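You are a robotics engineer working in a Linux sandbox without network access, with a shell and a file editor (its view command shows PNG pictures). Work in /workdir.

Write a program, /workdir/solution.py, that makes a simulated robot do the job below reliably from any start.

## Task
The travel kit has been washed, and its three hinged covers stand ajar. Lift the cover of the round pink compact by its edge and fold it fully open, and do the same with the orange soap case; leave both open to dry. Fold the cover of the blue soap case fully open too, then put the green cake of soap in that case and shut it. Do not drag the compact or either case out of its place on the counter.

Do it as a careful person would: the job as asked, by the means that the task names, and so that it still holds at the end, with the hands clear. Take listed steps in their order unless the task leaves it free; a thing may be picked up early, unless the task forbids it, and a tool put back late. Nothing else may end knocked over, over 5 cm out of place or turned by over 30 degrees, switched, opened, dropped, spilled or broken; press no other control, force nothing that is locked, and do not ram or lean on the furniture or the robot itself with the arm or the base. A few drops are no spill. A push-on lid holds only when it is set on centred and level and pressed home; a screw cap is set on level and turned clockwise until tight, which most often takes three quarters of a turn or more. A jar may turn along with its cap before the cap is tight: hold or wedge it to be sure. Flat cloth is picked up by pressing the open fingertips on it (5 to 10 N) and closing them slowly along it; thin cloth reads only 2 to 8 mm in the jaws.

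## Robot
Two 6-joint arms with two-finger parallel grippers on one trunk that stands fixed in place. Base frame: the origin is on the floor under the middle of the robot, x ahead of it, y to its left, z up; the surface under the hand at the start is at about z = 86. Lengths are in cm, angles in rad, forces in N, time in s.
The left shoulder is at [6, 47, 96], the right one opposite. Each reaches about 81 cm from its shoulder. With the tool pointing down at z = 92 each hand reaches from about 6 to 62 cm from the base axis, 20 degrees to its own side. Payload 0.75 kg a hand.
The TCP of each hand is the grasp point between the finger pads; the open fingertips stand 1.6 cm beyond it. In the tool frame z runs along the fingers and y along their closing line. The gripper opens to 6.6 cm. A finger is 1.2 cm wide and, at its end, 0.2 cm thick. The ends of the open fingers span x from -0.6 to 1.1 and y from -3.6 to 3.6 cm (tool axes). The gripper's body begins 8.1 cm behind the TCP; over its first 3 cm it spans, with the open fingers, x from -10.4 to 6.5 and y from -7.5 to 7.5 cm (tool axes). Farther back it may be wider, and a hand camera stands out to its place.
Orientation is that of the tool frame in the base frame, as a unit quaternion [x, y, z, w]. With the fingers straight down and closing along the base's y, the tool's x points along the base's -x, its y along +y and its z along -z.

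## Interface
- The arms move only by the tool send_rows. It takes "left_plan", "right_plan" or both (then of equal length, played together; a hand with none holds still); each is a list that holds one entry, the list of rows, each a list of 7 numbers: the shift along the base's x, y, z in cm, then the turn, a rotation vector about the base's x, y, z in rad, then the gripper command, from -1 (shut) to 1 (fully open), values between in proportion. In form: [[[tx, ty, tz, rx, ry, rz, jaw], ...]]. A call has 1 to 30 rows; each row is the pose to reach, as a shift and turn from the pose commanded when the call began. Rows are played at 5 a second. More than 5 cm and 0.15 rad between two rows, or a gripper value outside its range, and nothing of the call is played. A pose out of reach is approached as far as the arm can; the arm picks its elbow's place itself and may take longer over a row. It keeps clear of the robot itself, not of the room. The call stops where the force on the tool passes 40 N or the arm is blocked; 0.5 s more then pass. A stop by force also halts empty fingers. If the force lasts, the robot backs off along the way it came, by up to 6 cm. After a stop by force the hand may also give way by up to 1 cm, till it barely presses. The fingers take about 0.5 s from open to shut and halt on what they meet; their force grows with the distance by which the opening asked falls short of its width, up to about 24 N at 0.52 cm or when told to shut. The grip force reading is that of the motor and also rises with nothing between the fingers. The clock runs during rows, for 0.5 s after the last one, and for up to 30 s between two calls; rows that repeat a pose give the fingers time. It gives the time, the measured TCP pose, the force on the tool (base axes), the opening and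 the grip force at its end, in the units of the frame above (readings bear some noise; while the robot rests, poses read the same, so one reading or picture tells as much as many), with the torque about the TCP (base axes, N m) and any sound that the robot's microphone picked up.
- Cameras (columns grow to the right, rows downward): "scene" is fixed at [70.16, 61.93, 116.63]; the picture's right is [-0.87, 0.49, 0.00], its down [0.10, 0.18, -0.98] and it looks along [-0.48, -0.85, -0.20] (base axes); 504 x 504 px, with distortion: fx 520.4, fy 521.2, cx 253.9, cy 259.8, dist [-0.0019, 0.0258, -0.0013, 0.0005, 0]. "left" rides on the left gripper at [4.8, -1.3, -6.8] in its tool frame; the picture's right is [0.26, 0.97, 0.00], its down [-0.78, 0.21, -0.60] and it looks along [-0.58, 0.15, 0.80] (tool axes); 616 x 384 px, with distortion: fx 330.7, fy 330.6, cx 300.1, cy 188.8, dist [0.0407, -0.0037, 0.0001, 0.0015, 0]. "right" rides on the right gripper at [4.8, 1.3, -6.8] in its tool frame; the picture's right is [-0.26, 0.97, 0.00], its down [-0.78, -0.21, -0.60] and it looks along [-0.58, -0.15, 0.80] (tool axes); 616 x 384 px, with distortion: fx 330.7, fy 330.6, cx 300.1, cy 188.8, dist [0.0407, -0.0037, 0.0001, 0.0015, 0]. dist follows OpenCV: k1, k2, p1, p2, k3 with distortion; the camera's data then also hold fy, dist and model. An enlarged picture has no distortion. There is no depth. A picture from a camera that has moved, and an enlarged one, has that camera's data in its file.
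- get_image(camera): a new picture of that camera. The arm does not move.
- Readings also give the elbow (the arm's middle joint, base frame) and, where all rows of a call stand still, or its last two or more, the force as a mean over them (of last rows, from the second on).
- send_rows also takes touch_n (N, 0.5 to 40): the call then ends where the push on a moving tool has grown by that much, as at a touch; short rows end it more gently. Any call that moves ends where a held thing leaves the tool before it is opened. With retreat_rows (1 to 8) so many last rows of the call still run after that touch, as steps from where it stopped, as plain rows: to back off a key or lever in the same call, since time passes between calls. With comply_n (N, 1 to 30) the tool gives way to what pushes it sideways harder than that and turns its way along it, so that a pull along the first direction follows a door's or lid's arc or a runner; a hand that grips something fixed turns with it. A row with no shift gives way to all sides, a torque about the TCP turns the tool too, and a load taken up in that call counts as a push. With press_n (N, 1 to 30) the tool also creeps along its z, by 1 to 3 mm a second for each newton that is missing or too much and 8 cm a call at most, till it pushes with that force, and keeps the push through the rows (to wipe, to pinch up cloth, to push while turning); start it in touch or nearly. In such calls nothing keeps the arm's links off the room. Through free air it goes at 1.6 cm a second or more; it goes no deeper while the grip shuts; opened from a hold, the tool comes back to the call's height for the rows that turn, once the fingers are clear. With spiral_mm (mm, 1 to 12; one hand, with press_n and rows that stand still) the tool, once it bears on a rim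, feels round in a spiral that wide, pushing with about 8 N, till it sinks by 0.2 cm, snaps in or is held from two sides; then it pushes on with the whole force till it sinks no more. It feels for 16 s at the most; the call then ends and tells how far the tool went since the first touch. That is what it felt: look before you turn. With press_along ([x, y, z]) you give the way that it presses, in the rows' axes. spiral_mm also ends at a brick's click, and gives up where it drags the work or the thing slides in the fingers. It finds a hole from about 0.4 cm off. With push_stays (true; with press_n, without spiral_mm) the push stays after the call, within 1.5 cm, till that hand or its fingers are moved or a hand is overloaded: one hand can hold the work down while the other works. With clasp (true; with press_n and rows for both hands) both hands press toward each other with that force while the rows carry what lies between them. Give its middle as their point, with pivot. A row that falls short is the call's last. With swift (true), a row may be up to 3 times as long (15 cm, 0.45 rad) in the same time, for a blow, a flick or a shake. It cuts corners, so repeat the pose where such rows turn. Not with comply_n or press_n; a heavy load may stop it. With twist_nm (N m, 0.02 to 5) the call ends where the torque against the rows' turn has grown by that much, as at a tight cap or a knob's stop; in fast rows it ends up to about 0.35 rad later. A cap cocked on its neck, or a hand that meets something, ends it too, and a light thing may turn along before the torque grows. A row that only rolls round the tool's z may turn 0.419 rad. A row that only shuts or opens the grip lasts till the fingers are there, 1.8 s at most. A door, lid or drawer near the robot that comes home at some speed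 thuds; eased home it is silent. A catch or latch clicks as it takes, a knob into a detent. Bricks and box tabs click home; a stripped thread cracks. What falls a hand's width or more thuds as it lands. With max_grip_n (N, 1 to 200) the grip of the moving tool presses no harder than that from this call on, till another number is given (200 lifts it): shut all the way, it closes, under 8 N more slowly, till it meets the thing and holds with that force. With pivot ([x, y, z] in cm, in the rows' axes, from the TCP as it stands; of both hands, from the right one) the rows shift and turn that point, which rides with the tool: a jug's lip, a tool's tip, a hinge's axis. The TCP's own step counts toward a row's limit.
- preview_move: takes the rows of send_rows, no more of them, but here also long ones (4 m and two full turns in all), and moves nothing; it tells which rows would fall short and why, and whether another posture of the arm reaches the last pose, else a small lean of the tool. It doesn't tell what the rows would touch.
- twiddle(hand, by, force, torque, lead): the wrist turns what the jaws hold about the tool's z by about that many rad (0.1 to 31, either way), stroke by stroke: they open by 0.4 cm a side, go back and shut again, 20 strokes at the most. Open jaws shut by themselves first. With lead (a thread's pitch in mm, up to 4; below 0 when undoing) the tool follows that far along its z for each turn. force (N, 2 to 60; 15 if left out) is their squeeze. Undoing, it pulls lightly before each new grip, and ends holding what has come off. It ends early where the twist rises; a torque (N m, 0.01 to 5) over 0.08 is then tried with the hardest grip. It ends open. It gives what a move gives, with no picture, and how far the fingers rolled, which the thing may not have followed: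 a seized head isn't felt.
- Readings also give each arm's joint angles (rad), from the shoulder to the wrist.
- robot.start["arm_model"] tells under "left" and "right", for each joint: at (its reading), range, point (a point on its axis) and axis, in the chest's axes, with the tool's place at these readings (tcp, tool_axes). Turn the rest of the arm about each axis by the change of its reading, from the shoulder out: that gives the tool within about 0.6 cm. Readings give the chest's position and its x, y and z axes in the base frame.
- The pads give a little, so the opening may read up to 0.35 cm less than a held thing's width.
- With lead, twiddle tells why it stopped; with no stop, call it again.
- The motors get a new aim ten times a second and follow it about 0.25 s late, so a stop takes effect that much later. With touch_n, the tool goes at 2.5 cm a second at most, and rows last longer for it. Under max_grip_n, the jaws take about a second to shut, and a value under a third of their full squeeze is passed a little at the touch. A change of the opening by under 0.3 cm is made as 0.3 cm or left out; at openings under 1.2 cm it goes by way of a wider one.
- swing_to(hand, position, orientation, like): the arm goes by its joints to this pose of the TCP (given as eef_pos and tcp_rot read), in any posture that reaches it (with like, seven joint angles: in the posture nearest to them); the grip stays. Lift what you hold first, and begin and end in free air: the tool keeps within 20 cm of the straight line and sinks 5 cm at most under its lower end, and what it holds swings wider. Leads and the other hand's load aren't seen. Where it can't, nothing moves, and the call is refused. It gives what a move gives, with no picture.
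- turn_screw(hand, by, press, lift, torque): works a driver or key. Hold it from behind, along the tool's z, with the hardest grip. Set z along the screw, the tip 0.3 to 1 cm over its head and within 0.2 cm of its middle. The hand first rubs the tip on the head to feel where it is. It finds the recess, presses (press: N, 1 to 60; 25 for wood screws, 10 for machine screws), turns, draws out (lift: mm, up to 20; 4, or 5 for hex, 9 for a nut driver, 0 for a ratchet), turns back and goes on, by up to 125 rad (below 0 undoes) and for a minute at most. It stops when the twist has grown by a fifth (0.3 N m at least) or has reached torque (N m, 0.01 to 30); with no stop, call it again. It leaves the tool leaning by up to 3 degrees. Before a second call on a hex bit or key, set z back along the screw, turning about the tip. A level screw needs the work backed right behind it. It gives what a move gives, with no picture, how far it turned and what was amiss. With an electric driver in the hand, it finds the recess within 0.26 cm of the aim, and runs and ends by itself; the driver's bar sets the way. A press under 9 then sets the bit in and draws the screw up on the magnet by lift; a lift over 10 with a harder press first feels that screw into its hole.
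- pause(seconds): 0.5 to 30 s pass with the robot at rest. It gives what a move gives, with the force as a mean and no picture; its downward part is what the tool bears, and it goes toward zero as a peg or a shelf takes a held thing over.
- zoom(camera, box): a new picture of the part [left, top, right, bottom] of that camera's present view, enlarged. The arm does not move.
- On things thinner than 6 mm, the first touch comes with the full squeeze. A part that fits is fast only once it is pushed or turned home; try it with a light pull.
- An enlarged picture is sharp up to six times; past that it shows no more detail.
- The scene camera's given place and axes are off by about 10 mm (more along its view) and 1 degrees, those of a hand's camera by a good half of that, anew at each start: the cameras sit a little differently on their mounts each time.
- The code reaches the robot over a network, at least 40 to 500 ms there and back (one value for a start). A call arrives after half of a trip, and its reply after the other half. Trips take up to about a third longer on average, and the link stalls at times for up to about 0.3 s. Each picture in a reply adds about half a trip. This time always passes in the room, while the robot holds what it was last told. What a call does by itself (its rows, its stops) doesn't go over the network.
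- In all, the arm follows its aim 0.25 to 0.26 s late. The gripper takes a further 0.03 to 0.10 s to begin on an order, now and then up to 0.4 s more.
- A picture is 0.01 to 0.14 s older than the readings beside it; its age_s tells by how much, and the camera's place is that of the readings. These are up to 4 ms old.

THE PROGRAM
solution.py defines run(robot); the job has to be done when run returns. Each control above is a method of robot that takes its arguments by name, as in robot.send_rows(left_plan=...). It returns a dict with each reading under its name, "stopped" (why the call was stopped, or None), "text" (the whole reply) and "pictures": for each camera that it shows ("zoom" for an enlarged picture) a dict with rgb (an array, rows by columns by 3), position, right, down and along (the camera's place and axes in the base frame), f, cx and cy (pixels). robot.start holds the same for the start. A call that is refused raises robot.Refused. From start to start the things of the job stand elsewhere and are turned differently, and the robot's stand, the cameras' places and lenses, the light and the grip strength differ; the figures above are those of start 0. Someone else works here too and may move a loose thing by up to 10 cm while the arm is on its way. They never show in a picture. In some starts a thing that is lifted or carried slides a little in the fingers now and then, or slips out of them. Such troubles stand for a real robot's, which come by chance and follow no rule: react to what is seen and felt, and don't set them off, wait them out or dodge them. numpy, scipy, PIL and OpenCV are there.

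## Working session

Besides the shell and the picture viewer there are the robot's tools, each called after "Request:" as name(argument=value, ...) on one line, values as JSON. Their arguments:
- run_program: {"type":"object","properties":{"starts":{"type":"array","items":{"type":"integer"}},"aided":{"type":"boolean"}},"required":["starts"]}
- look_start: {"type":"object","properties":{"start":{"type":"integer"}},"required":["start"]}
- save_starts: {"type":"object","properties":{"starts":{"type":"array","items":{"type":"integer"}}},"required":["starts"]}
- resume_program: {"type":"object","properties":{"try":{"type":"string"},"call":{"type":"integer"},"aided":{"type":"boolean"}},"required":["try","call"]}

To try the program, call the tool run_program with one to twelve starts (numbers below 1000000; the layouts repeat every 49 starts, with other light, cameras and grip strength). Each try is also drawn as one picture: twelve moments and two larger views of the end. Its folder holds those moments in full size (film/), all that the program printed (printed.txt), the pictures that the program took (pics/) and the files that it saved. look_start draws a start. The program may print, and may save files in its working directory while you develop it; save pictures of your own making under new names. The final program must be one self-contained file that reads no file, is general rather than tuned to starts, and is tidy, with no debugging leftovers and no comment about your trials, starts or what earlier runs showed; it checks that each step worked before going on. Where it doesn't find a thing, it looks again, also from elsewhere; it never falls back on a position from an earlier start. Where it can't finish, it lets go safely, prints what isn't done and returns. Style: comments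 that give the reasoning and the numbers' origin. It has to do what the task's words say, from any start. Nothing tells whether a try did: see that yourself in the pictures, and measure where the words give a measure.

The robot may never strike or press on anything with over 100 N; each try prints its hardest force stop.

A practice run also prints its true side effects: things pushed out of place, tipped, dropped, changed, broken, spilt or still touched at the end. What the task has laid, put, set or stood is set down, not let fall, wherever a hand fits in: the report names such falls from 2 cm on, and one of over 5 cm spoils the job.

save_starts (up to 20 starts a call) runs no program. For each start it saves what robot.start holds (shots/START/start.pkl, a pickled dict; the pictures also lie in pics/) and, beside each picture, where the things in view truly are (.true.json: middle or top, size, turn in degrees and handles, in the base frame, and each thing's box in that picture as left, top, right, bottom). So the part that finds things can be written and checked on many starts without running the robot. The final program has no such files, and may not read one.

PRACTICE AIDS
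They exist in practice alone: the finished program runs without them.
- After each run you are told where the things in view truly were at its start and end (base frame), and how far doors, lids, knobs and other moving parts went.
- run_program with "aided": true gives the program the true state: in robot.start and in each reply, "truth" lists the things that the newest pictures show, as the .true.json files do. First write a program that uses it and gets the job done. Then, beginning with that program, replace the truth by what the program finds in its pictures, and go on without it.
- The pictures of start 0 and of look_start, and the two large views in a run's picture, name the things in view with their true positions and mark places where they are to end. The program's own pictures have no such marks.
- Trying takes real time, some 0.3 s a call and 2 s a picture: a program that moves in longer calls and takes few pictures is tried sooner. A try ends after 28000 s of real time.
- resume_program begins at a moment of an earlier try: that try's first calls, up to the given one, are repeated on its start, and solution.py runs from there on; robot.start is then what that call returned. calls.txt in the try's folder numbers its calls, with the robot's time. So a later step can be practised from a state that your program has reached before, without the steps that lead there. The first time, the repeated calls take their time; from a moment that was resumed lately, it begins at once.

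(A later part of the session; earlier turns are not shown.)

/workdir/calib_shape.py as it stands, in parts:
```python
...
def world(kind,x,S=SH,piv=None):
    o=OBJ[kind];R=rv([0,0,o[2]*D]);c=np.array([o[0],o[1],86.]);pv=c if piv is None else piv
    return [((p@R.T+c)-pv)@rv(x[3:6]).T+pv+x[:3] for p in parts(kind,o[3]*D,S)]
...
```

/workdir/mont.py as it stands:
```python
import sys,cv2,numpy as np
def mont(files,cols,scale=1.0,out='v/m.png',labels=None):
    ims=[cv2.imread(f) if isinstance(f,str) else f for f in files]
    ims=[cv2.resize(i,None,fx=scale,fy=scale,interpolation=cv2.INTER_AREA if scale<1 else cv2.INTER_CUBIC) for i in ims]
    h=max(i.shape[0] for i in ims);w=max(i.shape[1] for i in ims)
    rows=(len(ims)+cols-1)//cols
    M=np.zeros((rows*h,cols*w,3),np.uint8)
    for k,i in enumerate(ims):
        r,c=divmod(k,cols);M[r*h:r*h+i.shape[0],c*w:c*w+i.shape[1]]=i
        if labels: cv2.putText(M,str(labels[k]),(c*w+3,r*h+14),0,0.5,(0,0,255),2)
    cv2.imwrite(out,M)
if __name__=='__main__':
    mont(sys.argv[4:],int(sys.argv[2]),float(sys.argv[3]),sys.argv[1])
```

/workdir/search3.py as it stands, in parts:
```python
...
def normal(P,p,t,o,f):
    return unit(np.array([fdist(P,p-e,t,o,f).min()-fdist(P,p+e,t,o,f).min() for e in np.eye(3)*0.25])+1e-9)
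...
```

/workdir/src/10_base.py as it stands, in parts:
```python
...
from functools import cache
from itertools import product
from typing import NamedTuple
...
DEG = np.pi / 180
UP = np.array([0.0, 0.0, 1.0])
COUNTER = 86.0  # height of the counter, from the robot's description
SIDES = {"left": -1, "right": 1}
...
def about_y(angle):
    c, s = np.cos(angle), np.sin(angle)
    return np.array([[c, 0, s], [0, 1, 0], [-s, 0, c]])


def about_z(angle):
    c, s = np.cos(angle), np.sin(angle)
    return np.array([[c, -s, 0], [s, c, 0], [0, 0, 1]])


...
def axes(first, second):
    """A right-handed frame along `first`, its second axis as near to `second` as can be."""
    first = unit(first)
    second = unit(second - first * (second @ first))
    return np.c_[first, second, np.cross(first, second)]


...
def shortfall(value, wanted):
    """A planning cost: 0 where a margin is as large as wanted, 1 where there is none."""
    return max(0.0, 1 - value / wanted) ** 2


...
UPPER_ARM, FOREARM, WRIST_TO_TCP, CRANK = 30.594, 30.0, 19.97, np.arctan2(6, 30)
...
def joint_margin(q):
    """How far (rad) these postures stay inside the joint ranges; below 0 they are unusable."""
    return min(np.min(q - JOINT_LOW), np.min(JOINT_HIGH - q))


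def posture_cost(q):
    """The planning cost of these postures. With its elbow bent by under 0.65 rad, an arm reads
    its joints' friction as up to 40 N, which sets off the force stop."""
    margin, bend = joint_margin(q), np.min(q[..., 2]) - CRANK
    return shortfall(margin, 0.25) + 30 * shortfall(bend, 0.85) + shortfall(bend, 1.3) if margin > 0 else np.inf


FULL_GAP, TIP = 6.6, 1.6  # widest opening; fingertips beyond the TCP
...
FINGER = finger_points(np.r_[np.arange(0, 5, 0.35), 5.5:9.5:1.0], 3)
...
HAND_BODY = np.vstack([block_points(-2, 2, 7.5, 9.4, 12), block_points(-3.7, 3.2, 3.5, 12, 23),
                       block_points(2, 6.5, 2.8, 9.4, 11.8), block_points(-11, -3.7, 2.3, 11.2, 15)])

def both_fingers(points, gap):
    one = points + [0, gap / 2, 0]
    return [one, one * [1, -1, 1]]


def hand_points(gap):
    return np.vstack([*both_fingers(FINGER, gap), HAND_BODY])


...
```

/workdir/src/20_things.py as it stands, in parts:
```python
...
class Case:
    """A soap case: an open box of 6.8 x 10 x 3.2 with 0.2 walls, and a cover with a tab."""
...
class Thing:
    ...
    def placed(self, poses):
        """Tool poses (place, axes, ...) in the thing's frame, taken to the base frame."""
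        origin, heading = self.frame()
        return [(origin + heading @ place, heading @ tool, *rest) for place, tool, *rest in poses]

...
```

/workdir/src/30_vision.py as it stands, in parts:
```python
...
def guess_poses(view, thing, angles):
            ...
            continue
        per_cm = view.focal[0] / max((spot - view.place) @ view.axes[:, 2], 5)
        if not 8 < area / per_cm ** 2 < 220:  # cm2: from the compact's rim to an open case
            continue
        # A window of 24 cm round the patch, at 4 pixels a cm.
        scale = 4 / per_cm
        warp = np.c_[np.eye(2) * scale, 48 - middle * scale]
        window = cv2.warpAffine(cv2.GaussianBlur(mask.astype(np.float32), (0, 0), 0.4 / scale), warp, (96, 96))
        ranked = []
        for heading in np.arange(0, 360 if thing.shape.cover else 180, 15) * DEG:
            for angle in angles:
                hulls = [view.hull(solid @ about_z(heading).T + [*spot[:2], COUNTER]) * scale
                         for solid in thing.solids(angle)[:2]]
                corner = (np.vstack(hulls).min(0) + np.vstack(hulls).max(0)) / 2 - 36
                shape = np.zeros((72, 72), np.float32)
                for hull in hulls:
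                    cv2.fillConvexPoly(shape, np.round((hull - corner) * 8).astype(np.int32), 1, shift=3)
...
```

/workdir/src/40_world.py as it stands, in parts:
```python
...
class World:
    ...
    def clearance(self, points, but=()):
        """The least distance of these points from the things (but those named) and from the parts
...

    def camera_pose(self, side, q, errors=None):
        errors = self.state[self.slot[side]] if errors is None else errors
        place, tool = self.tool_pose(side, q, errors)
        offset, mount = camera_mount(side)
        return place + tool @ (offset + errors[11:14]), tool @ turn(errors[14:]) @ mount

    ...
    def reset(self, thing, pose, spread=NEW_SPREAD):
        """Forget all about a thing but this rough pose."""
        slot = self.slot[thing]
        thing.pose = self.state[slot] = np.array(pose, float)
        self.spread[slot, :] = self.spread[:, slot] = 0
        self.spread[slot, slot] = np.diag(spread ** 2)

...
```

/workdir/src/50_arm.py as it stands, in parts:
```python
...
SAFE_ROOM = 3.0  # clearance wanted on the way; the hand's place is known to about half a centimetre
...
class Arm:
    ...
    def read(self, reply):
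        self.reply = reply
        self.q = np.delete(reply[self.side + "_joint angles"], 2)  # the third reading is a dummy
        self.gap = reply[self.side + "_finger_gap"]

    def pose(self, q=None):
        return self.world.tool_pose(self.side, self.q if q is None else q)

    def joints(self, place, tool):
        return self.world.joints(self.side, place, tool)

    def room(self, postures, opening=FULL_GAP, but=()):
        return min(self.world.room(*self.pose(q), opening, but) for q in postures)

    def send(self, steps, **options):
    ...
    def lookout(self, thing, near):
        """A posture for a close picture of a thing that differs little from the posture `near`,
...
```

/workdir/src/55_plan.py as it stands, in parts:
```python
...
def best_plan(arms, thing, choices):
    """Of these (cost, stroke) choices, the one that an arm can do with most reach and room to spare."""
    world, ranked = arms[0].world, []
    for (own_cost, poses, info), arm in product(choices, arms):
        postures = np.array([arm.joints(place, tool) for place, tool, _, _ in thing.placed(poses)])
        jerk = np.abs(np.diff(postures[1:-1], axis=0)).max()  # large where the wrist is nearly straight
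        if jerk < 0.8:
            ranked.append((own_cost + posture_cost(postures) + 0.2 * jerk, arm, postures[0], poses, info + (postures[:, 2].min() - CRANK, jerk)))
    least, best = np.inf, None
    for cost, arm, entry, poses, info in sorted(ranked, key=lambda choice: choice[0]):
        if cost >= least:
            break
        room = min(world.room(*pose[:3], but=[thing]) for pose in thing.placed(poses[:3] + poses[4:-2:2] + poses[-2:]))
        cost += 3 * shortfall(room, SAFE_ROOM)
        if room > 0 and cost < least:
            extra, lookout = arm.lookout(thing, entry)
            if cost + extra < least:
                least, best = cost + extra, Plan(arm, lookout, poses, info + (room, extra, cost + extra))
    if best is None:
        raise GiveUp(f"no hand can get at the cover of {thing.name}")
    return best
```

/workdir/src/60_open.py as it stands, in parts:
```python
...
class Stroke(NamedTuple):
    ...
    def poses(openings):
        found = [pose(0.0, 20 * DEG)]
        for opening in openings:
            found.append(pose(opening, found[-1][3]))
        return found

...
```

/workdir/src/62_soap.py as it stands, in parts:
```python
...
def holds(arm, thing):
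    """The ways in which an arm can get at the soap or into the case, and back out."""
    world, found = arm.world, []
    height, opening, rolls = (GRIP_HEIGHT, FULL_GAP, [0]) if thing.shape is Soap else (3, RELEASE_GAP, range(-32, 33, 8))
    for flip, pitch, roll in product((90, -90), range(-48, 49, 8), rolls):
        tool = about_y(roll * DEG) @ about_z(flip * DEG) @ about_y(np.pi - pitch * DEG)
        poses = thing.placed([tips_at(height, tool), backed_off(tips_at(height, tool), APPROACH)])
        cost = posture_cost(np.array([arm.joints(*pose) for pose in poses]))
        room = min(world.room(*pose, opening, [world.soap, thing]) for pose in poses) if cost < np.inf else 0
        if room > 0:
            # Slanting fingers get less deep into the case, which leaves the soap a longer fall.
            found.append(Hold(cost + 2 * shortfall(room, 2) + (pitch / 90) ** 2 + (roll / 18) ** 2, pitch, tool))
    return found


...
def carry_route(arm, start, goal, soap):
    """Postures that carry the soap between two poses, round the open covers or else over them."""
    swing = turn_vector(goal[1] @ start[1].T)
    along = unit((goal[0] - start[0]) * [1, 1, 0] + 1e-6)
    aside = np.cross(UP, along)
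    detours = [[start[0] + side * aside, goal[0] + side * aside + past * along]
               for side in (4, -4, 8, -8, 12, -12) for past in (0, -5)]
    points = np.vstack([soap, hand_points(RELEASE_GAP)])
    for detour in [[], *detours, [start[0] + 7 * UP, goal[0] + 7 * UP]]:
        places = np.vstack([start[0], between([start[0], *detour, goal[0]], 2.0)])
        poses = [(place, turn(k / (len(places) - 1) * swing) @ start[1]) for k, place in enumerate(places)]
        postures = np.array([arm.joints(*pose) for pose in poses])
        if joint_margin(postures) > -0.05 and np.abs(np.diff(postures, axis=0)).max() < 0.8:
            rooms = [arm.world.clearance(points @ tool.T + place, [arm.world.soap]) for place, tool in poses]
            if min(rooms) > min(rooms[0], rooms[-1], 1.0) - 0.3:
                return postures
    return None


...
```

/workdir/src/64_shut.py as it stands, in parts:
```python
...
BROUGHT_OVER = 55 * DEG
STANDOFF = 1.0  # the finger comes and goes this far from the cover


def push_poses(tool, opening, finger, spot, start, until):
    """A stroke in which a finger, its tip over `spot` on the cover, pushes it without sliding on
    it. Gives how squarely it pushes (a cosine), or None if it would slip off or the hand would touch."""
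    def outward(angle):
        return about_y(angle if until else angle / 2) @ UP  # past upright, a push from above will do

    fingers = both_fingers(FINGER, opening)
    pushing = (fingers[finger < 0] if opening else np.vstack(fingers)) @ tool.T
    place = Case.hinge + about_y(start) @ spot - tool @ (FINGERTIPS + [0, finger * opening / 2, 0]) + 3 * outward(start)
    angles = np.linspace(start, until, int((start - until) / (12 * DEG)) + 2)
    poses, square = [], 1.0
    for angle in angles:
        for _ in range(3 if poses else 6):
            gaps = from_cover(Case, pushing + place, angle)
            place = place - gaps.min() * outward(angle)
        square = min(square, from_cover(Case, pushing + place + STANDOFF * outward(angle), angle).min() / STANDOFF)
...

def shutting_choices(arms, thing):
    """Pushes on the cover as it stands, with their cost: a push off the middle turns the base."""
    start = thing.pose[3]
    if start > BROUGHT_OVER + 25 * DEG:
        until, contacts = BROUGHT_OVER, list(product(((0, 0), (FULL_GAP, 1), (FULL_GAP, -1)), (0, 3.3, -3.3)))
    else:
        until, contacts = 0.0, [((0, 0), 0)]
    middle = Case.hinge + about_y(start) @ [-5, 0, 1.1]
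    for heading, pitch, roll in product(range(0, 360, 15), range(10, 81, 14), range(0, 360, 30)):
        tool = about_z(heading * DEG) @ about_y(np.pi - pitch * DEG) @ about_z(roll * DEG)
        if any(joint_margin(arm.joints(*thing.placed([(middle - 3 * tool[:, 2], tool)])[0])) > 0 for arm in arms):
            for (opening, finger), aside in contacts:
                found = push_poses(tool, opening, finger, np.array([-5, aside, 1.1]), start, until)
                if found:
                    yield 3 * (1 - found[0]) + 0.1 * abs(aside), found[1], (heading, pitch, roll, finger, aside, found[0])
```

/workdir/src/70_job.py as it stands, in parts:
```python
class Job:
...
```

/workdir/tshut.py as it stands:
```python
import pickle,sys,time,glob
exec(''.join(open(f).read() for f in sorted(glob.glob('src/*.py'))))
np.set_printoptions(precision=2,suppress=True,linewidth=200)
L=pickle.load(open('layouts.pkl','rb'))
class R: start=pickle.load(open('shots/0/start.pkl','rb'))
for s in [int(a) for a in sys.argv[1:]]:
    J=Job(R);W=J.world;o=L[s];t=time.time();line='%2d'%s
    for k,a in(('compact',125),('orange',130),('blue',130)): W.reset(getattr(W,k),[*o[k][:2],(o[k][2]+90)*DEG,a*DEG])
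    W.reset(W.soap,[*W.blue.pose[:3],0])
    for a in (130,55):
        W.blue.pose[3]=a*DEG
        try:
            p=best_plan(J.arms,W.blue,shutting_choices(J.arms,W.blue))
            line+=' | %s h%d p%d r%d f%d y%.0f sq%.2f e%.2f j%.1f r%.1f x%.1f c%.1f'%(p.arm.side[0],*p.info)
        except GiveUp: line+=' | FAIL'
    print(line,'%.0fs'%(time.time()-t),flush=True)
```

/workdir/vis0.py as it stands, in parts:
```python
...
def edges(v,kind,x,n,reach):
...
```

```bash
sort -n /tmp/a.txt /tmp/b.txt | awk -F'|' '{n=split($3,a," "); print $1 "|" $2 "|" a[n-1], a[n]}'
```

```text
 0 | l h225 p80 r300 f1 y0 sq1.00 e0.84 j0.0 r2.4 x0.0 c0.3 |c0.2 14s
 1 | r h105 p52 r30 f-1 y-3 sq0.94 e0.96 j0.1 r3.0 x0.0 c0.7 |c0.3 15s
 2 | l h120 p66 r240 f1 y0 sq1.00 e1.28 j0.0 r3.8 x0.0 c0.0 |c0.2 23s
 3 | r h240 p80 r90 f-1 y0 sq1.00 e1.12 j0.0 r2.6 x0.1 c0.1 |c0.2 51s
 4 | r h270 p80 r330 f1 y3 sq0.98 e1.74 j0.0 r1.7 x0.0 c1.0 |c0.1 52s
 5 | l h270 p80 r300 f1 y0 sq0.92 e0.91 j0.0 r1.8 x0.0 c0.8 |c0.2 14s
 6 | r h75 p66 r210 f1 y-3 sq0.88 e0.85 j0.1 r0.8 x0.0 c2.5 |c0.3 5s
 7 | l h255 p66 r330 f1 y0 sq0.98 e0.94 j0.0 r2.1 x0.0 c0.4 |c0.3 12s
 8 | l h150 p66 r270 f1 y0 sq1.00 e1.17 j0.0 r2.7 x0.0 c0.1 |c0.4 55s
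 9 | r h120 p66 r240 f1 y0 sq1.00 e1.30 j0.0 r4.7 x0.0 c0.0 |c0.5 42s
10 | r h90 p66 r30 f-1 y-3 sq0.93 e0.90 j0.0 r0.1 x0.0 c3.5 |c0.2 8s
11 | l h240 p52 r120 f-1 y0 sq1.00 e1.05 j0.0 r3.8 x0.0 c0.1 |c0.9 32s
12 | l h225 p52 r270 f1 y0 sq0.99 e0.80 j0.0 r3.3 x0.0 c0.3 |c0.1 25s
13 | r h105 p52 r60 f-1 y0 sq0.90 e0.86 j0.0 r2.5 x0.0 c0.5 |c0.2 20s
14 | l h135 p66 r30 f-1 y0 sq1.00 e1.34 j0.0 r4.1 x0.0 c0.0 |c0.2 63s
15 | l h165 p52 r210 f1 y0 sq1.00 e1.32 j0.0 r3.3 x0.0 c0.0 |c0.2 45s
16 | r h150 p52 r240 f1 y0 sq1.00 e1.32 j0.0 r3.0 x0.0 c0.0 |c0.1 39s
17 | l h195 p52 r150 f-1 y0 sq1.00 e1.38 j0.0 r4.7 x0.0 c0.0 |c0.2 61s
18 | l h135 p66 r30 f-1 y0 sq1.00 e1.31 j0.0 r4.2 x0.0 c0.0 |c0.2 32s
19 | l h225 p52 r300 f1 y0 sq1.00 e1.22 j0.0 r3.1 x0.0 c0.0 |c0.1 29s
20 | r h210 p66 r90 f-1 y0 sq1.00 e1.45 j0.0 r4.4 x0.0 c0.0 |c0.4 56s
21 | l h135 p52 r60 f-1 y0 sq1.00 e1.32 j0.0 r3.8 x0.0 c0.0 |c0.2 51s
22 | l h165 p52 r210 f1 y0 sq1.00 e1.32 j0.1 r4.7 x0.0 c0.0 |c0.3 46s
23 | l h225 p52 r300 f1 y0 sq1.00 e0.90 j0.0 r3.0 x0.0 c0.1 |c0.1 29s
24 | r h135 p52 r60 f-1 y0 sq1.00 e1.19 j0.1 r2.9 x0.0 c0.0 |c0.2 35s
25 | r h135 p66 r120 f-1 y0 sq1.00 e1.10 j0.1 r2.7 x0.0 c0.1 |c0.2 42s
26 | r h120 p80 r270 f1 y-3 sq1.00 e1.08 j0.0 r2.5 x0.0 c0.5 |c1.0 26s
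27 | l h210 p38 r300 f1 y3 sq1.00 e1.80 j0.1 r3.1 x0.0 c0.4 |c0.1 63s
28 | l h165 p52 r210 f1 y0 sq1.00 e1.15 j0.0 r3.4 x0.0 c0.0 |c0.5 52s
29 | l h195 p52 r120 f-1 y0 sq1.00 e0.98 j0.0 r2.8 x0.0 c0.1 |c0.4 34s
30 | r h165 p52 r30 f-1 y0 sq1.00 e1.40 j0.0 r3.2 x0.0 c0.0 |c0.2 45s
31 | l h210 p66 r270 f1 y0 sq1.00 e1.32 j0.0 r3.9 x0.0 c0.0 |c0.1 34s
32 | l h120 p66 r30 f-1 y0 sq1.00 e1.17 j0.0 r4.3 x0.0 c0.0 |c0.1 54s
33 | r h210 p52 r150 f-1 y0 sq1.00 e1.26 j0.0 r4.7 x0.0 c0.0 |c0.4 46s
34 | l h195 p52 r270 f1 y0 sq1.00 e1.28 j0.0 r3.9 x0.0 c0.0 |c0.2 41s
35 | r h135 p52 r60 f-1 y0 sq1.00 e1.40 j0.0 r5.4 x0.0 c0.0 |c0.1 37s
36 | r h150 p52 r60 f-1 y0 sq1.00 e1.26 j0.0 r2.9 x0.0 c0.0 |c0.2 38s
37 | r h225 p52 r120 f-1 y0 sq1.00 e1.36 j0.0 r3.3 x0.0 c0.0 |c0.1 60s
38 | r h210 p66 r330 f1 y0 sq1.00 e1.28 j0.0 r4.2 x0.0 c0.0 |c0.2 56s
39 | r h165 p52 r270 f1 y0 sq1.00 e1.34 j0.0 r5.6 x0.0 c0.0 |c0.2 62s
40 | l h240 p80 r90 f-1 y0 sq1.00 e0.93 j0.1 r2.6 x0.0 c0.2 |c0.3 49s
41 | r h255 p66 r330 f1 y0 sq0.98 e1.40 j0.0 r3.2 x0.0 c0.1 |c0.1 52s
42 | r h120 p80 r270 f1 y0 sq1.00 e1.52 j0.0 r2.6 x0.0 c0.1 |c0.4 37s
43 | l h225 p66 r240 f1 y0 sq1.00 e1.32 j0.0 r2.7 x0.1 c0.1 |c0.4 54s
44 | r h120 p66 r240 f1 y0 sq1.00 e1.41 j0.0 r3.4 x0.0 c0.0 |c0.1 23s
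45 | r h75 p66 r30 f-1 y-3 sq0.89 e0.49 j0.1 r0.2 x0.0 c9.4 |c0.3 4s
46 | l h195 p52 r270 f1 y0 sq1.00 e1.25 j0.0 r3.1 x0.0 c0.0 |c0.2 39s
47 | r h135 p80 r270 f1 y0 sq1.00 e1.13 j0.0 r2.6 x0.0 c0.2 |c0.4 33s
48 | l h210 p66 r240 f1 y0 sq1.00 e1.20 j0.0 r3.0 x0.0 c0.1 |c0.4 45s
```

```bash
cd /workdir; python3 mont.py v/m.png 3 0.9 shots/6/pics/*scene.png shots/10/pics/*scene.png shots/45/pics/*scene.png shots/6/pics/*right.png shots/10/pics/*right.png shots/45/pics/*right.png; python3 -c "
import pickle,numpy as np
L=pickle.load(open('layouts.pkl','rb'))
for s in (6,10,45): print(s,{k:np.round(v,0).tolist() for k,v in L[s].items() if k in('blue','compact','orange','soap')})"
```

```text
6 {'compact': [57.0, -25.0, -90.0], 'soap': [39.0, -13.0, -118.0], 'blue': [58.0, -3.0, -100.0], 'orange': [47.0, 8.0, -90.0]}
10 {'compact': [51.0, -30.0, -90.0], 'soap': [42.0, -23.0, -32.0], 'blue': [63.0, -16.0, -112.0], 'orange': [41.0, 3.0, -90.0]}
45 {'compact': [51.0, -25.0, -90.0], 'soap': [37.0, -22.0, -161.0], 'blue': [60.0, -10.0, -88.0], 'orange': [41.0, 8.0, -90.0]}
```

View /workdir/v/m.png

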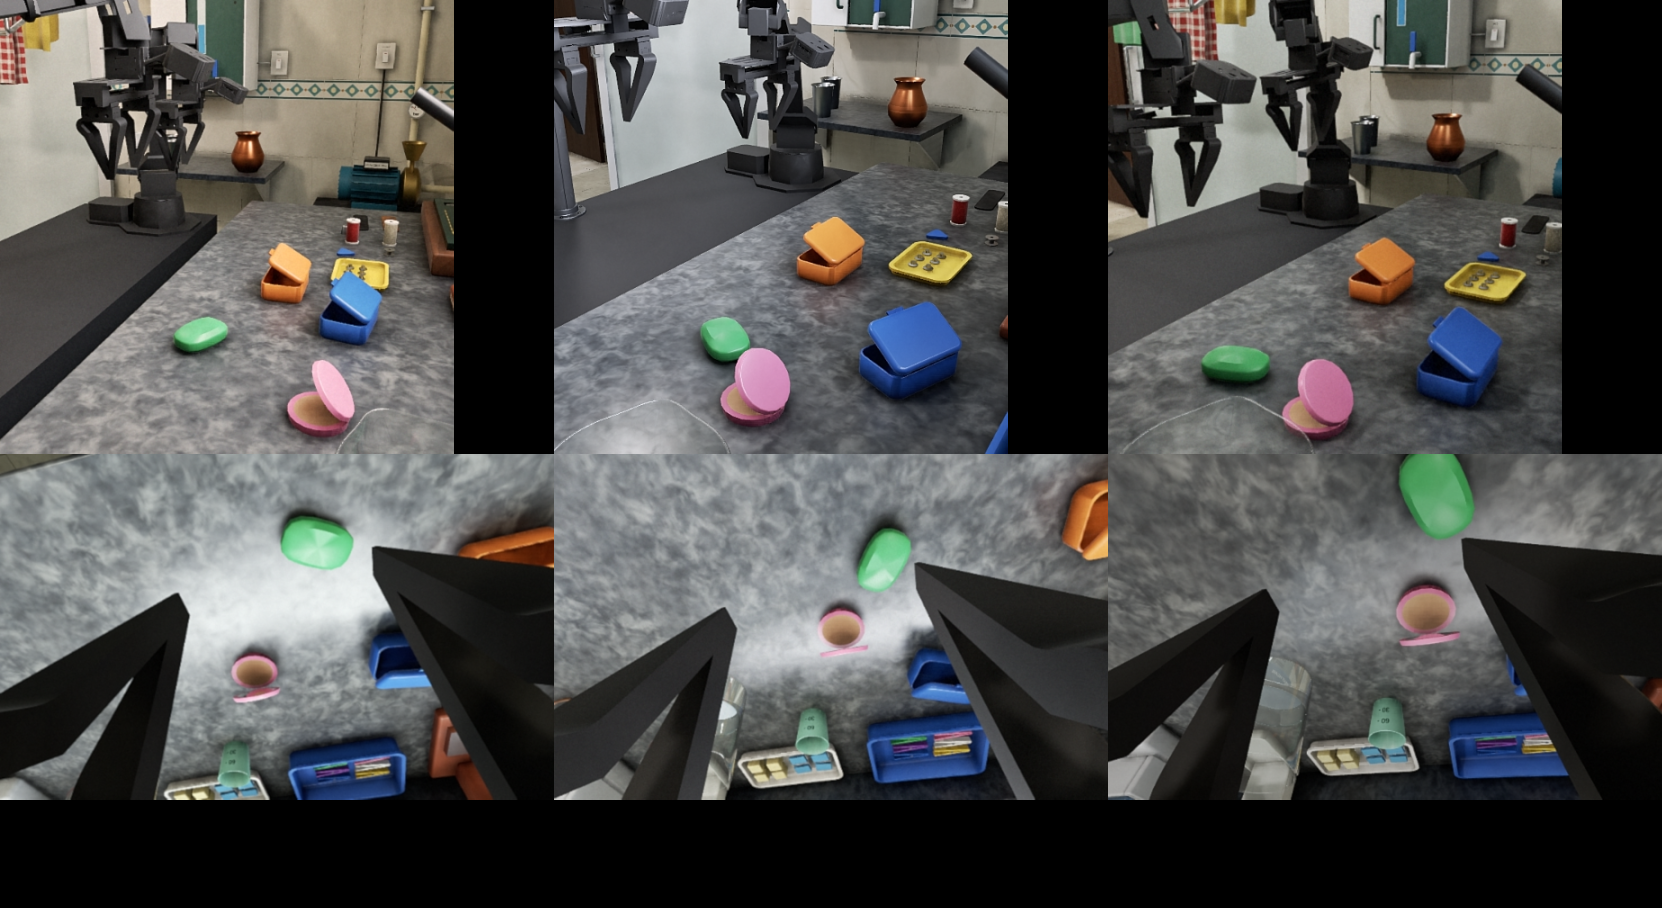

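```bash
cd /workdir; python3 - <<'EOF'
p='src/10_base.py'; s=open(p).read()
s=s.replace("from itertools import product","from itertools import islice, product")
s=s.replace('''

def both_fingers(''','''FOREARM_END = np.array(list(product((-3, 3), (-3, 0, 3), range(-18, 1, 3))))  # along z up to the wrist


def both_fingers(''',1)
open(p,'w').write(s)

p='src/40_world.py'; s=open(p).read()
i=s.index('    def room(self'); j=s.index('    def camera_pose')
s=s[:i]+s[j:]
open(p,'w').write(s)

p='src/50_arm.py'; s=open(p).read()
s=s.replace('''        return min(self.world.room(*self.pose(q), opening, but) for q in postures)
''','''        """The least clearance of the hand and forearm, counting that of the hand's body over the counter."""
        points, lowest = [], np.inf
        for q in postures:
            place, tool = self.pose(q)
            forearm = about_z(SIDES[self.side] * q[0]) @ about_y(q[1] + q[2])
            points += [hand_points(opening) @ tool.T + place, FOREARM_END @ forearm.T + place - WRIST_TO_TCP * tool[:, 2]]
            lowest = min(lowest, points[-2][-len(HAND_BODY):, 2].min())
        return min(self.world.clearance(np.vstack(points), but), lowest - COUNTER - 0.5)
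''')
open(p,'w').write(s)

p='src/55_plan.py'; s=open(p).read()
s=s.replace("world, ranked = arms[0].world, []","ranked = []").replace("arm, postures[0], poses, info","arm, postures, poses, info").replace("for cost, arm, entry, poses, info in","for cost, arm, postures, poses, info in")
s=s.replace("""        room = min(world.room(*pose[:3], but=[thing]) for pose in thing.placed(poses[:3] + poses[4:-2:2] + poses[-2:]))
""","""        room = min(arm.room([postures[k]], poses[k][2], [thing]) for k in (0, 1, -1, -2, *range(2, len(poses) - 2, 2)))
""").replace("arm.lookout(thing, entry)","arm.lookout(thing, postures[0])")
open(p,'w').write(s)

p='src/62_soap.py'; s=open(p).read()
s=s.replace("""        cost = posture_cost(np.array([arm.joints(*pose) for pose in poses]))
        room = min(world.room(*pose, opening, [world.soap, thing]) for pose in poses) if cost < np.inf else 0
""","""        postures = np.array([arm.joints(*pose) for pose in poses])
        cost = posture_cost(postures)
        room = arm.room(postures, opening, [world.soap, thing]) if cost < np.inf else 0
""")
open(p,'w').write(s)

p='src/64_shut.py'; s=open(p).read()
i=s.index("    middle = Case.hinge")
s=s[:i]+'''    middle, tools = Case.hinge + about_y(start) @ [-5, 0, 1.1], []
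    for heading, pitch, roll in product(range(0, 360, 10), range(10, 81, 10), range(0, 360, 20)):
        tool = about_z(heading * DEG) @ about_y(np.pi - pitch * DEG) @ about_z(roll * DEG)
        for arm in arms:
            q = arm.joints(*thing.placed([(middle - 3 * tool[:, 2], tool)])[0])
            if joint_margin(q) > 0:
                tools.append((posture_cost(q) + 3 * shortfall(arm.room([q], 0.0, [thing]), SAFE_ROOM + 1), tool, (heading, pitch, roll)))
    for (_, tool, info), ((opening, finger), aside) in product(sorted(tools, key=lambda entry: entry[0]), contacts):
        found = push_poses(tool, opening, finger, np.array([-5, aside, 1.1]), start, until)
        if found:
            yield 3 * (1 - found[0]) + 0.1 * abs(aside), found[1], (*info, finger, aside, found[0])
'''
open(p,'w').write(s)
EOF
sed -i 's/shutting_choices(J.arms,W.blue))/islice(shutting_choices(J.arms,W.blue),300))/' tshut.py
(python3 tshut.py 0 45 6 4 & python3 tshut.py 1 2 10 5; wait)
```

```text
 0 | l h230 p70 r320 f1 y0 sq1.00 e0.85 j0.0 r3.2 x0.0 c0.1 | r h0 p50 r340 f0 y0 sq0.98 e0.90 j0.1 r2.8 x0.0 c0.2 11s
 1 | r h110 p50 r40 f-1 y-3 sq0.97 e0.87 j0.0 r3.2 x0.0 c0.6 | r h80 p60 r80 f0 y0 sq0.96 e0.87 j0.1 r2.8 x0.0 c0.3 12s
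45 | FAIL | r h50 p50 r180 f0 y0 sq0.99 e0.93 j0.1 r2.8 x0.0 c0.2 10s
 2 | l h120 p60 r40 f-1 y0 sq1.00 e1.25 j0.0 r3.9 x0.0 c0.0 | l h60 p60 r20 f0 y0 sq0.98 e1.14 j0.0 r2.8 x0.0 c0.1 11s
 6 | r h80 p70 r220 f1 y-3 sq0.89 e0.80 j0.0 r0.9 x0.0 c2.4 | r h30 p60 r0 f0 y0 sq0.98 e0.91 j0.1 r2.8 x0.0 c0.2 12s
10 | r h80 p60 r220 f1 y-3 sq0.88 e0.97 j0.0 r0.5 x0.0 c2.9 | r h20 p60 r0 f0 y0 sq0.98 e1.05 j0.1 r2.8 x0.0 c0.2 15s
 5 | l h270 p70 r300 f1 y0 sq0.89 e0.82 j0.1 r2.4 x0.0 c0.6 | l h340 p60 r0 f0 y0 sq0.98 e1.33 j0.1 r2.8 x0.0 c0.1 21s
 4 | r h270 p60 r140 f-1 y3 sq0.95 e1.63 j0.0 r1.7 x0.0 c1.1 | r h0 p50 r20 f0 y0 sq0.98 e1.34 j0.0 r2.8 x0.0 c0.1 27s
```

```bash
cd /workdir; cat > tshut2.py <<'EOF'
import pickle,sys,time,glob
exec(''.join(open(f).read() for f in sorted(glob.glob('src/*.py'))))
np.set_printoptions(precision=2,suppress=True,linewidth=200)
L=pickle.load(open('layouts.pkl','rb'))
class R: start=pickle.load(open('shots/0/start.pkl','rb'))
rng=np.random.default_rng(0)
for s in [int(a) for a in sys.argv[1:]]:
    J=Job(R);W=J.world;o=L[s];arm=J.arms[1]
    for k,a in(('compact',125),('orange',130),('blue',130)): W.reset(getattr(W,k),[*o[k][:2],(o[k][2]+90)*DEG,a*DEG])
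    W.reset(W.soap,[*W.blue.pose[:3],0])
    def ev(x,until):
        tool=about_z(x[0]*DEG)@about_y(np.pi-x[1]*DEG)@about_z(x[2]*DEG)
        f=push_poses(tool,np.clip(x[5],2,6.6),1 if 90<x[2]%360<270 else -1,np.array([-np.clip(x[3],2,6),max(x[4],-3.8),1.1]),130*DEG,until*DEG)
        if not f: return 99,None
        q=np.array([arm.joints(*p[:2]) for p in W.blue.placed(f[1])]);c=posture_cost(q)
        if c>50: return 98,None
        rs=[arm.room([a],p[2],[W.blue,W.soap]) for a,p in zip(q,f[1])]
        return 3*(1-f[0])+c+3*shortfall(min(rs),3),(round(f[0],2),round(q[:,2].min()-CRANK,2),np.round(rs,1))
    for until in (55,85):
        x=np.array([75,66,30,5,-3.3,6.6]);best=ev(x,until)
        for it in range(1500):
            y=x+rng.normal(size=6)*[6,6,12,.7,.3,.8]*rng.choice([1,.3]);e=ev(y,until)
            if e[0]<best[0]: x,best=y,e
        print(s,until,x,best)
EOF
(python3 tshut2.py 45 6 & python3 tshut2.py 10; wait)
```

```text
10 55 [83.36 59.91 25.88  9.65 -3.31  5.72] (np.float64(1.215788720607481), (np.float64(0.94), np.float64(0.89), array([1.6, 1.3, 1.4, 1.7, 1.7, 1.9, 2.2, 2.6, 3.2, 3.3, 3.1, 2.1])))
10 85 [89.99 65.61 31.82  6.03 -3.68  9.67] (np.float64(1.511566818623043), (np.float64(0.98), np.float64(0.86), array([1.9, 1. , 1. , 1.4, 1.3, 1.4, 2.1, 1.8, 1. ])))
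45 55 [65.36 68.6  26.91  6.5  -3.95  7.46] (np.float64(2.522840610794021), (np.float64(0.82), np.float64(0.75), array([1. , 1. , 1.3, 1.3, 1.4, 1.2, 1.1, 1.1, 1.6, 2.2, 1.9, 3.7])))
45 85 [65.69 67.31 24.57  6.26 -4.79  7.  ] (np.float64(2.513147444175875), (np.float64(0.82), np.float64(0.73), array([1.1, 1.1, 1.4, 1.5, 1.6, 1.4, 1.2, 1.6, 2.1])))
6 55 [74.4  65.87 22.88  6.88 -4.19  7.44] (np.float64(1.3244953597071336), (np.float64(0.91), np.float64(0.84), array([2.9, 1.3, 2. , 2.8, 3.4, 3.8, 4.5, 5.2, 5.8, 6.5, 5.6, 5. ])))
6 85 [75.42 66.17 22.95  6.99 -4.5   6.33] (np.float64(1.3195018682149158), (np.float64(0.92), np.float64(0.83), array([2.7, 1.3, 2. , 2.9, 3.5, 3.9, 4.7, 4.2, 3.5])))
```

```bash
cd /workdir; python3 - <<'EOF'
p='src/64_shut.py'; s=open(p).read()
i=s.index("def shutting_choices")
s=s[:i]+'''def shutting_choices(arms, thing):
    """Pushes on the cover as it stands, the handiest first, with their cost."""
    start = thing.pose[3]
    until, openings, spots = (BROUGHT_OVER, (0, FULL_GAP), SPOTS) if start > BROUGHT_OVER + 25 * DEG else (0, [0], SPOTS[:1])
    middle, tools = Case.hinge + about_y(start) @ SPOTS[0], []
    for heading, pitch, roll in product(range(0, 360, 6), range(14, 81, 6), (-20, 0, 20, 160, 180, 200)):
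        along = about_z(heading * DEG) @ about_y(np.pi - pitch * DEG) @ UP
        # The fingers close across the cover to hook it, and level to press it.
        tool = np.roll(axes(along, about_y(start) @ UP if until else np.cross(UP, along)), -1, 1) @ about_z((roll + 90) * DEG)
        for arm in arms:
            q = arm.joints(*thing.placed([(middle - 3 * along, tool)])[0])
            if joint_margin(q) > 0:
                tools.append((posture_cost(q) + 3 * shortfall(arm.room([q], 0.0, [thing]), SAFE_ROOM + 1), tool, (heading, pitch, roll)))
    for (_, tool, info), opening, spot in product(sorted(tools, key=lambda entry: entry[0]), openings, spots):
        found = push_poses(tool, opening, spot, start, until)
        if found:  # a push off the middle tends to turn the base
            yield 3 * (1 - found[0]) + 0.1 * abs(spot[1]), found[1], (*info, opening, spot[1], found[0])
'''
s=s.replace("def push_poses(tool, opening, finger, spot,","def push_poses(tool, opening, spot,")
s=s.replace("    fingers = both_fingers(FINGER, opening)\n","    fingers, finger = both_fingers(FINGER, opening), np.sign(tool[:, 1] @ outward(start))\n").replace("fingers[finger < 0]","fingers[int(finger < 0)]")
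s=s.replace("STANDOFF = 1.0","# Places on the cover's outer face for the fingertip, from the hinge and 1 cm or more from its edges.\nSPOTS = np.array([(-5, 0, 1.1), (-5, 3.3, 1.1), (-5, -3.3, 1.1), (-5.9, 3.7, 1.1), (-5.9, -3.7, 1.1)])\nSTANDOFF = 1.0")
open(p,'w').write(s)
EOF
(python3 tshut.py 0 45 6 4 & python3 tshut.py 1 2 10 5; wait)
```

```text
 0 | l h234 p68 r180 f6 y0 sq1.00 e0.83 j0.0 r3.2 x0.0 c0.2 | r h318 p56 r180 f0 y0 sq1.00 e1.01 j0.1 r2.8 x0.0 c0.2 10s
 1 | r h108 p50 r0 f6 y-3 sq0.96 e0.87 j0.0 r3.3 x0.0 c0.6 | r h78 p62 r200 f0 y0 sq0.98 e0.87 j0.0 r2.8 x0.1 c0.3 12s
45 | r h66 p74 r0 f6 y-4 sq0.87 e0.76 j0.1 r0.0 x0.0 c4.2 | r h6 p56 r180 f0 y0 sq0.97 e0.96 j0.1 r2.8 x0.0 c0.2 11s
 2 | l h120 p62 r-20 f6 y0 sq1.00 e1.30 j0.0 r4.0 x0.0 c0.0 | l h66 p56 r180 f0 y0 sq0.98 e1.17 j0.0 r2.8 x0.0 c0.1 11s
 6 | r h78 p68 r-20 f6 y-4 sq0.89 e0.83 j0.1 r1.2 x0.0 c1.9 | r h72 p68 r200 f0 y0 sq0.97 e0.98 j0.1 r2.5 x0.0 c0.3 15s
10 | r h84 p62 r0 f6 y-4 sq0.92 e0.92 j0.0 r1.0 x0.0 c2.1 | r h30 p50 r-20 f0 y0 sq0.98 e1.01 j0.1 r2.8 x0.0 c0.2 16s
 5 | l h270 p74 r160 f6 y0 sq0.91 e0.87 j0.0 r2.2 x0.0 c0.6 | l h336 p50 r160 f0 y0 sq0.98 e1.23 j0.1 r2.8 x0.0 c0.1 18s
 4 | r h276 p62 r0 f6 y3 sq0.93 e1.71 j0.0 r1.8 x0.0 c1.0 | r h0 p50 r200 f0 y0 sq0.98 e1.34 j0.0 r2.8 x0.0 c0.1 24s<string>:41: RuntimeWarning: invalid value encountered in divide
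<string>:41: RuntimeWarning: invalid value encountered in divide
```

```bash
cd /workdir; sed -i 's/range(14, 81, 6), (-20/(15, 25, 35, 43, 51, 57, 62, 66, 69, 72, 76, 80), (-20/' src/64_shut.py; sed -i 's/if room > 0 and cost < least/if room > -0.5 and cost < least/' src/55_plan.py
cat > /tmp/a.py <<'EOF'
import pickle,glob,numpy as np
exec(''.join(open(f).read() for f in sorted(glob.glob('src/*.py'))))
np.set_printoptions(precision=2,suppress=True,linewidth=200)
for r in ('019_start0','020_start0'):
    LOG,V=pickle.load(open('runs/%s/log.pkl'%r,'rb'))
    for n,side,aim,cmd,q,fw,touch,ex in LOG[:14]:
        print(n,'bend %.2f'%(q[2]-CRANK),'aim-cmd',(aim-cmd)[:5]/DEG,'q-aim',(q-aim)[:5]/DEG,fw[:5],'ex',ex[fw,range(6)][1:3]/DEG)
EOF
python3 /tmp/a.py; head -12 runs/019_start0/printed.txt | cut -c1-150
```

```text
177 bend 0.75 aim-cmd [ 0.21  2.83 -0.42 -0.21 -0.27] q-aim [0.01 0.06 0.16 0.1  0.32] [0 0 1 1 1] ex [-0.03 -0.29]
180 bend 0.55 aim-cmd [ 0.22  0.3   0.8  -0.19  0.38] q-aim [-0.07 -0.11  0.39  0.34 -0.  ] [0 1 0 1 0] ex [-0.18 -0.08]
181 bend 0.23 aim-cmd [ 0.2   0.31  0.85  0.02 -0.23] q-aim [-0.23  0.34 -0.56  0.34  0.73] [0 1 0 0 1] ex [-0.13 -0.14]
183 bend 0.27 aim-cmd [ 0.17  3.42 -0.35  0.07  0.38] q-aim [-0.24 -0.69 -1.65 -0.21  0.9 ] [0 0 1 0 0] ex [-0.09 -0.35]
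184 bend 0.32 aim-cmd [ 0.13  3.36 -0.41 -0.14  0.44] q-aim [-0.21 -0.1  -0.43 -0.03 -0.11] [0 0 1 1 0] ex [-0.09 -0.35]
188 bend 0.37 aim-cmd [ 0.13  3.35 -0.41 -0.14  0.44] q-aim [-0.14 -1.06 -0.43 -0.07 -0.07] [0 0 1 1 0] ex [-0.09 -0.35]
190 bend 0.40 aim-cmd [ 0.13  3.32 -0.41 -0.14  0.44] q-aim [-0.   -0.84 -1.82 -0.26  0.77] [0 0 1 1 0] ex [-0.09 -0.35]
195 bend 0.48 aim-cmd [ 0.13  3.3  -0.41 -0.14  0.44] q-aim [-0.03 -1.15 -0.22  0.28 -0.31] [0 0 1 1 0] ex [-0.09 -0.35]
197 bend 0.53 aim-cmd [ 0.13  3.26 -0.41 -0.14  0.44] q-aim [-0.02 -0.37 -1.29 -0.02  0.37] [0 0 1 1 0] ex [-0.09 -0.35]
198 bend 0.62 aim-cmd [ 0.13  3.22 -0.41 -0.14  0.44] q-aim [ 0.1  -0.41 -0.64  0.14 -0.07] [0 0 1 1 0] ex [-0.09 -0.35]
199 bend 0.70 aim-cmd [ 0.13  3.16 -0.41 -0.14  0.44] q-aim [ 0.12 -0.09 -1.1  -0.08  0.16] [0 0 1 1 0] ex [-0.09 -0.35]
200 bend 0.81 aim-cmd [ 0.13  3.1  -0.42 -0.14  0.44] q-aim [ 0.1  -0.57 -0.4   0.3  -0.14] [0 0 1 1 0] ex [-0.09 -0.35]
201 bend 0.92 aim-cmd [ 0.13  3.02 -0.42 -0.14  0.44] q-aim [ 0.29 -0.67 -0.23 -0.18  0.08] [0 0 1 1 0] ex [-0.09 -0.35]
202 bend 1.04 aim-cmd [ 0.13  2.93 -0.43 -0.14  0.44] q-aim [ 0.37 -0.63 -0.51 -0.71  0.12] [0 0 1 1 0] ex [-0.09 -0.35]
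177 bend 0.75 aim-cmd [ 0.21  2.83 -0.42 -0.21 -0.27] q-aim [0.01 0.06 0.11 0.27 0.44] [0 0 1 1 1] ex [-0.03 -0.3 ]
181 bend 0.96 aim-cmd [0.22 0.28 0.8  0.02 0.41] q-aim [-0.17  0.11 -0.15 -0.02  0.07] [0 1 0 0 0] ex [-0.15 -0.16]
182 bend 0.75 aim-cmd [ 0.19  0.32  0.78 -0.17 -0.21] q-aim [-0.13 -0.04  0.03  0.83  0.39] [0 1 0 1 1] ex [-0.15 -0.16]
183 bend 0.74 aim-cmd [ 0.17  0.32  0.78 -0.11 -0.15] q-aim [-0.13  0.17 -0.06  0.17  0.25] [0 1 0 1 1] ex [-0.13 -0.17]
184 bend 0.73 aim-cmd [ 0.15  0.35  0.78 -0.08 -0.12] q-aim [-0.1   0.07 -0.16  0.18 -0.05] [0 1 0 1 1] ex [-0.13 -0.17]
185 bend 0.75 aim-cmd [ 0.15  3.28 -0.36 -0.08  0.42] q-aim [-0.03  0.08 -0.21  0.05  0.18] [0 0 1 1 0] ex [-0.03 -0.3 ]
186 bend 0.79 aim-cmd [ 0.15  3.26 -0.36 -0.08  0.42] q-aim [ 0.11 -0.07  0.06  0.22  0.29] [0 0 1 1 0] ex [-0.03 -0.3 ]
187 bend 0.82 aim-cmd [ 0.15  3.23 -0.36 -0.08  0.42] q-aim [ 0.15 -0.06  0.13  0.29  0.15] [0 0 1 1 0] ex [-0.03 -0.3 ]
188 bend 0.85 aim-cmd [ 0.15  3.2  -0.36 -0.08 -0.12] q-aim [ 0.11 -0.02  0.03 -0.24  0.42] [0 0 1 1 1] ex [-0.03 -0.3 ]
189 bend 0.89 aim-cmd [ 0.15  3.17 -0.36 -0.08 -0.12] q-aim [ 0.24 -0.11  0.46 -0.51 -0.01] [0 0 1 1 1] ex [-0.03 -0.3 ]
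190 bend 0.95 aim-cmd [ 0.15  3.11 -0.37 -0.08  0.42] q-aim [ 0.22 -0.04  0.05 -0.97  0.04] [0 0 1 1 0] ex [-0.03 -0.3 ]
191 bend 1.01 aim-cmd [ 0.15  3.06 -0.37 -0.08  0.41] q-aim [ 0.14  0.06  0.03 -0.29 -0.09] [0 0 1 1 0] ex [-0.03 -0.3 ]
192 bend 1.07 aim-cmd [ 0.15  3.   -0.37 -0.08 -0.12] q-aim [ 0.12 -0.08  0.23 -0.71  0.16] [0 0 1 1 1] ex [-0.03 -0.3 ]
193 bend 1.14 aim-cmd [ 0.15  2.93 -0.38 -0.08 -0.12] q-aim [ 0.02  0.07 -0.07 -0.38  0.53] [0 0 1 1 1] ex [-0.03 -0.3 ]
[-0.61  0.21 -0.77]
[0.72 1.01 0.5  0.04 0.73 0.01] 3.475313128358284
[ 0.7   0.78  0.88  0.06  0.58 -0.03] 2.779011099667292
[ 0.67  0.62  1.17  0.12  0.44 -0.09] 3.8788354178847437
[ 0.65  0.54  1.39  0.2   0.31 -0.2 ] 4.938388221425848
[ 0.63  0.56  1.54  0.41  0.16 -0.42] 0.3424611996269218
#177 e[-1 -1 -2] gap 6.6/6.6 F[16 16  3] g0 57 -5.4 87.6 -28 0 126.8 |
 #178 view 50 blue case q 0.93 seen 1.00 est [ 57.13  -6.26 -29.85 128.88] chg [0.01 0.06 0.05] true [57.0, -5.4, 87.6, -28.0, 0, 126.8]
#180 e[-1 -1 -2] gap 0.0/0.0 F[-26 -21  -6] g18 57 -5.4 87.6 -28 0 126.8 |
#181 e[ 1 -2 -2] gap 0.0/0.0 F[-27 -22  -5] g18 57 -5.4 87.6 -28 0 126.8 |
  #182 STOP stopped in row 4 (right hand): the force on the tool passed its limit at 40 N (the readings are from after the stop); the commanded pose i
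#183 e[ 3 -2 20] gap 0.0/0.0 F[29 24  2] g0 57 -5.4 87.6 -28 0 126.8 |
```

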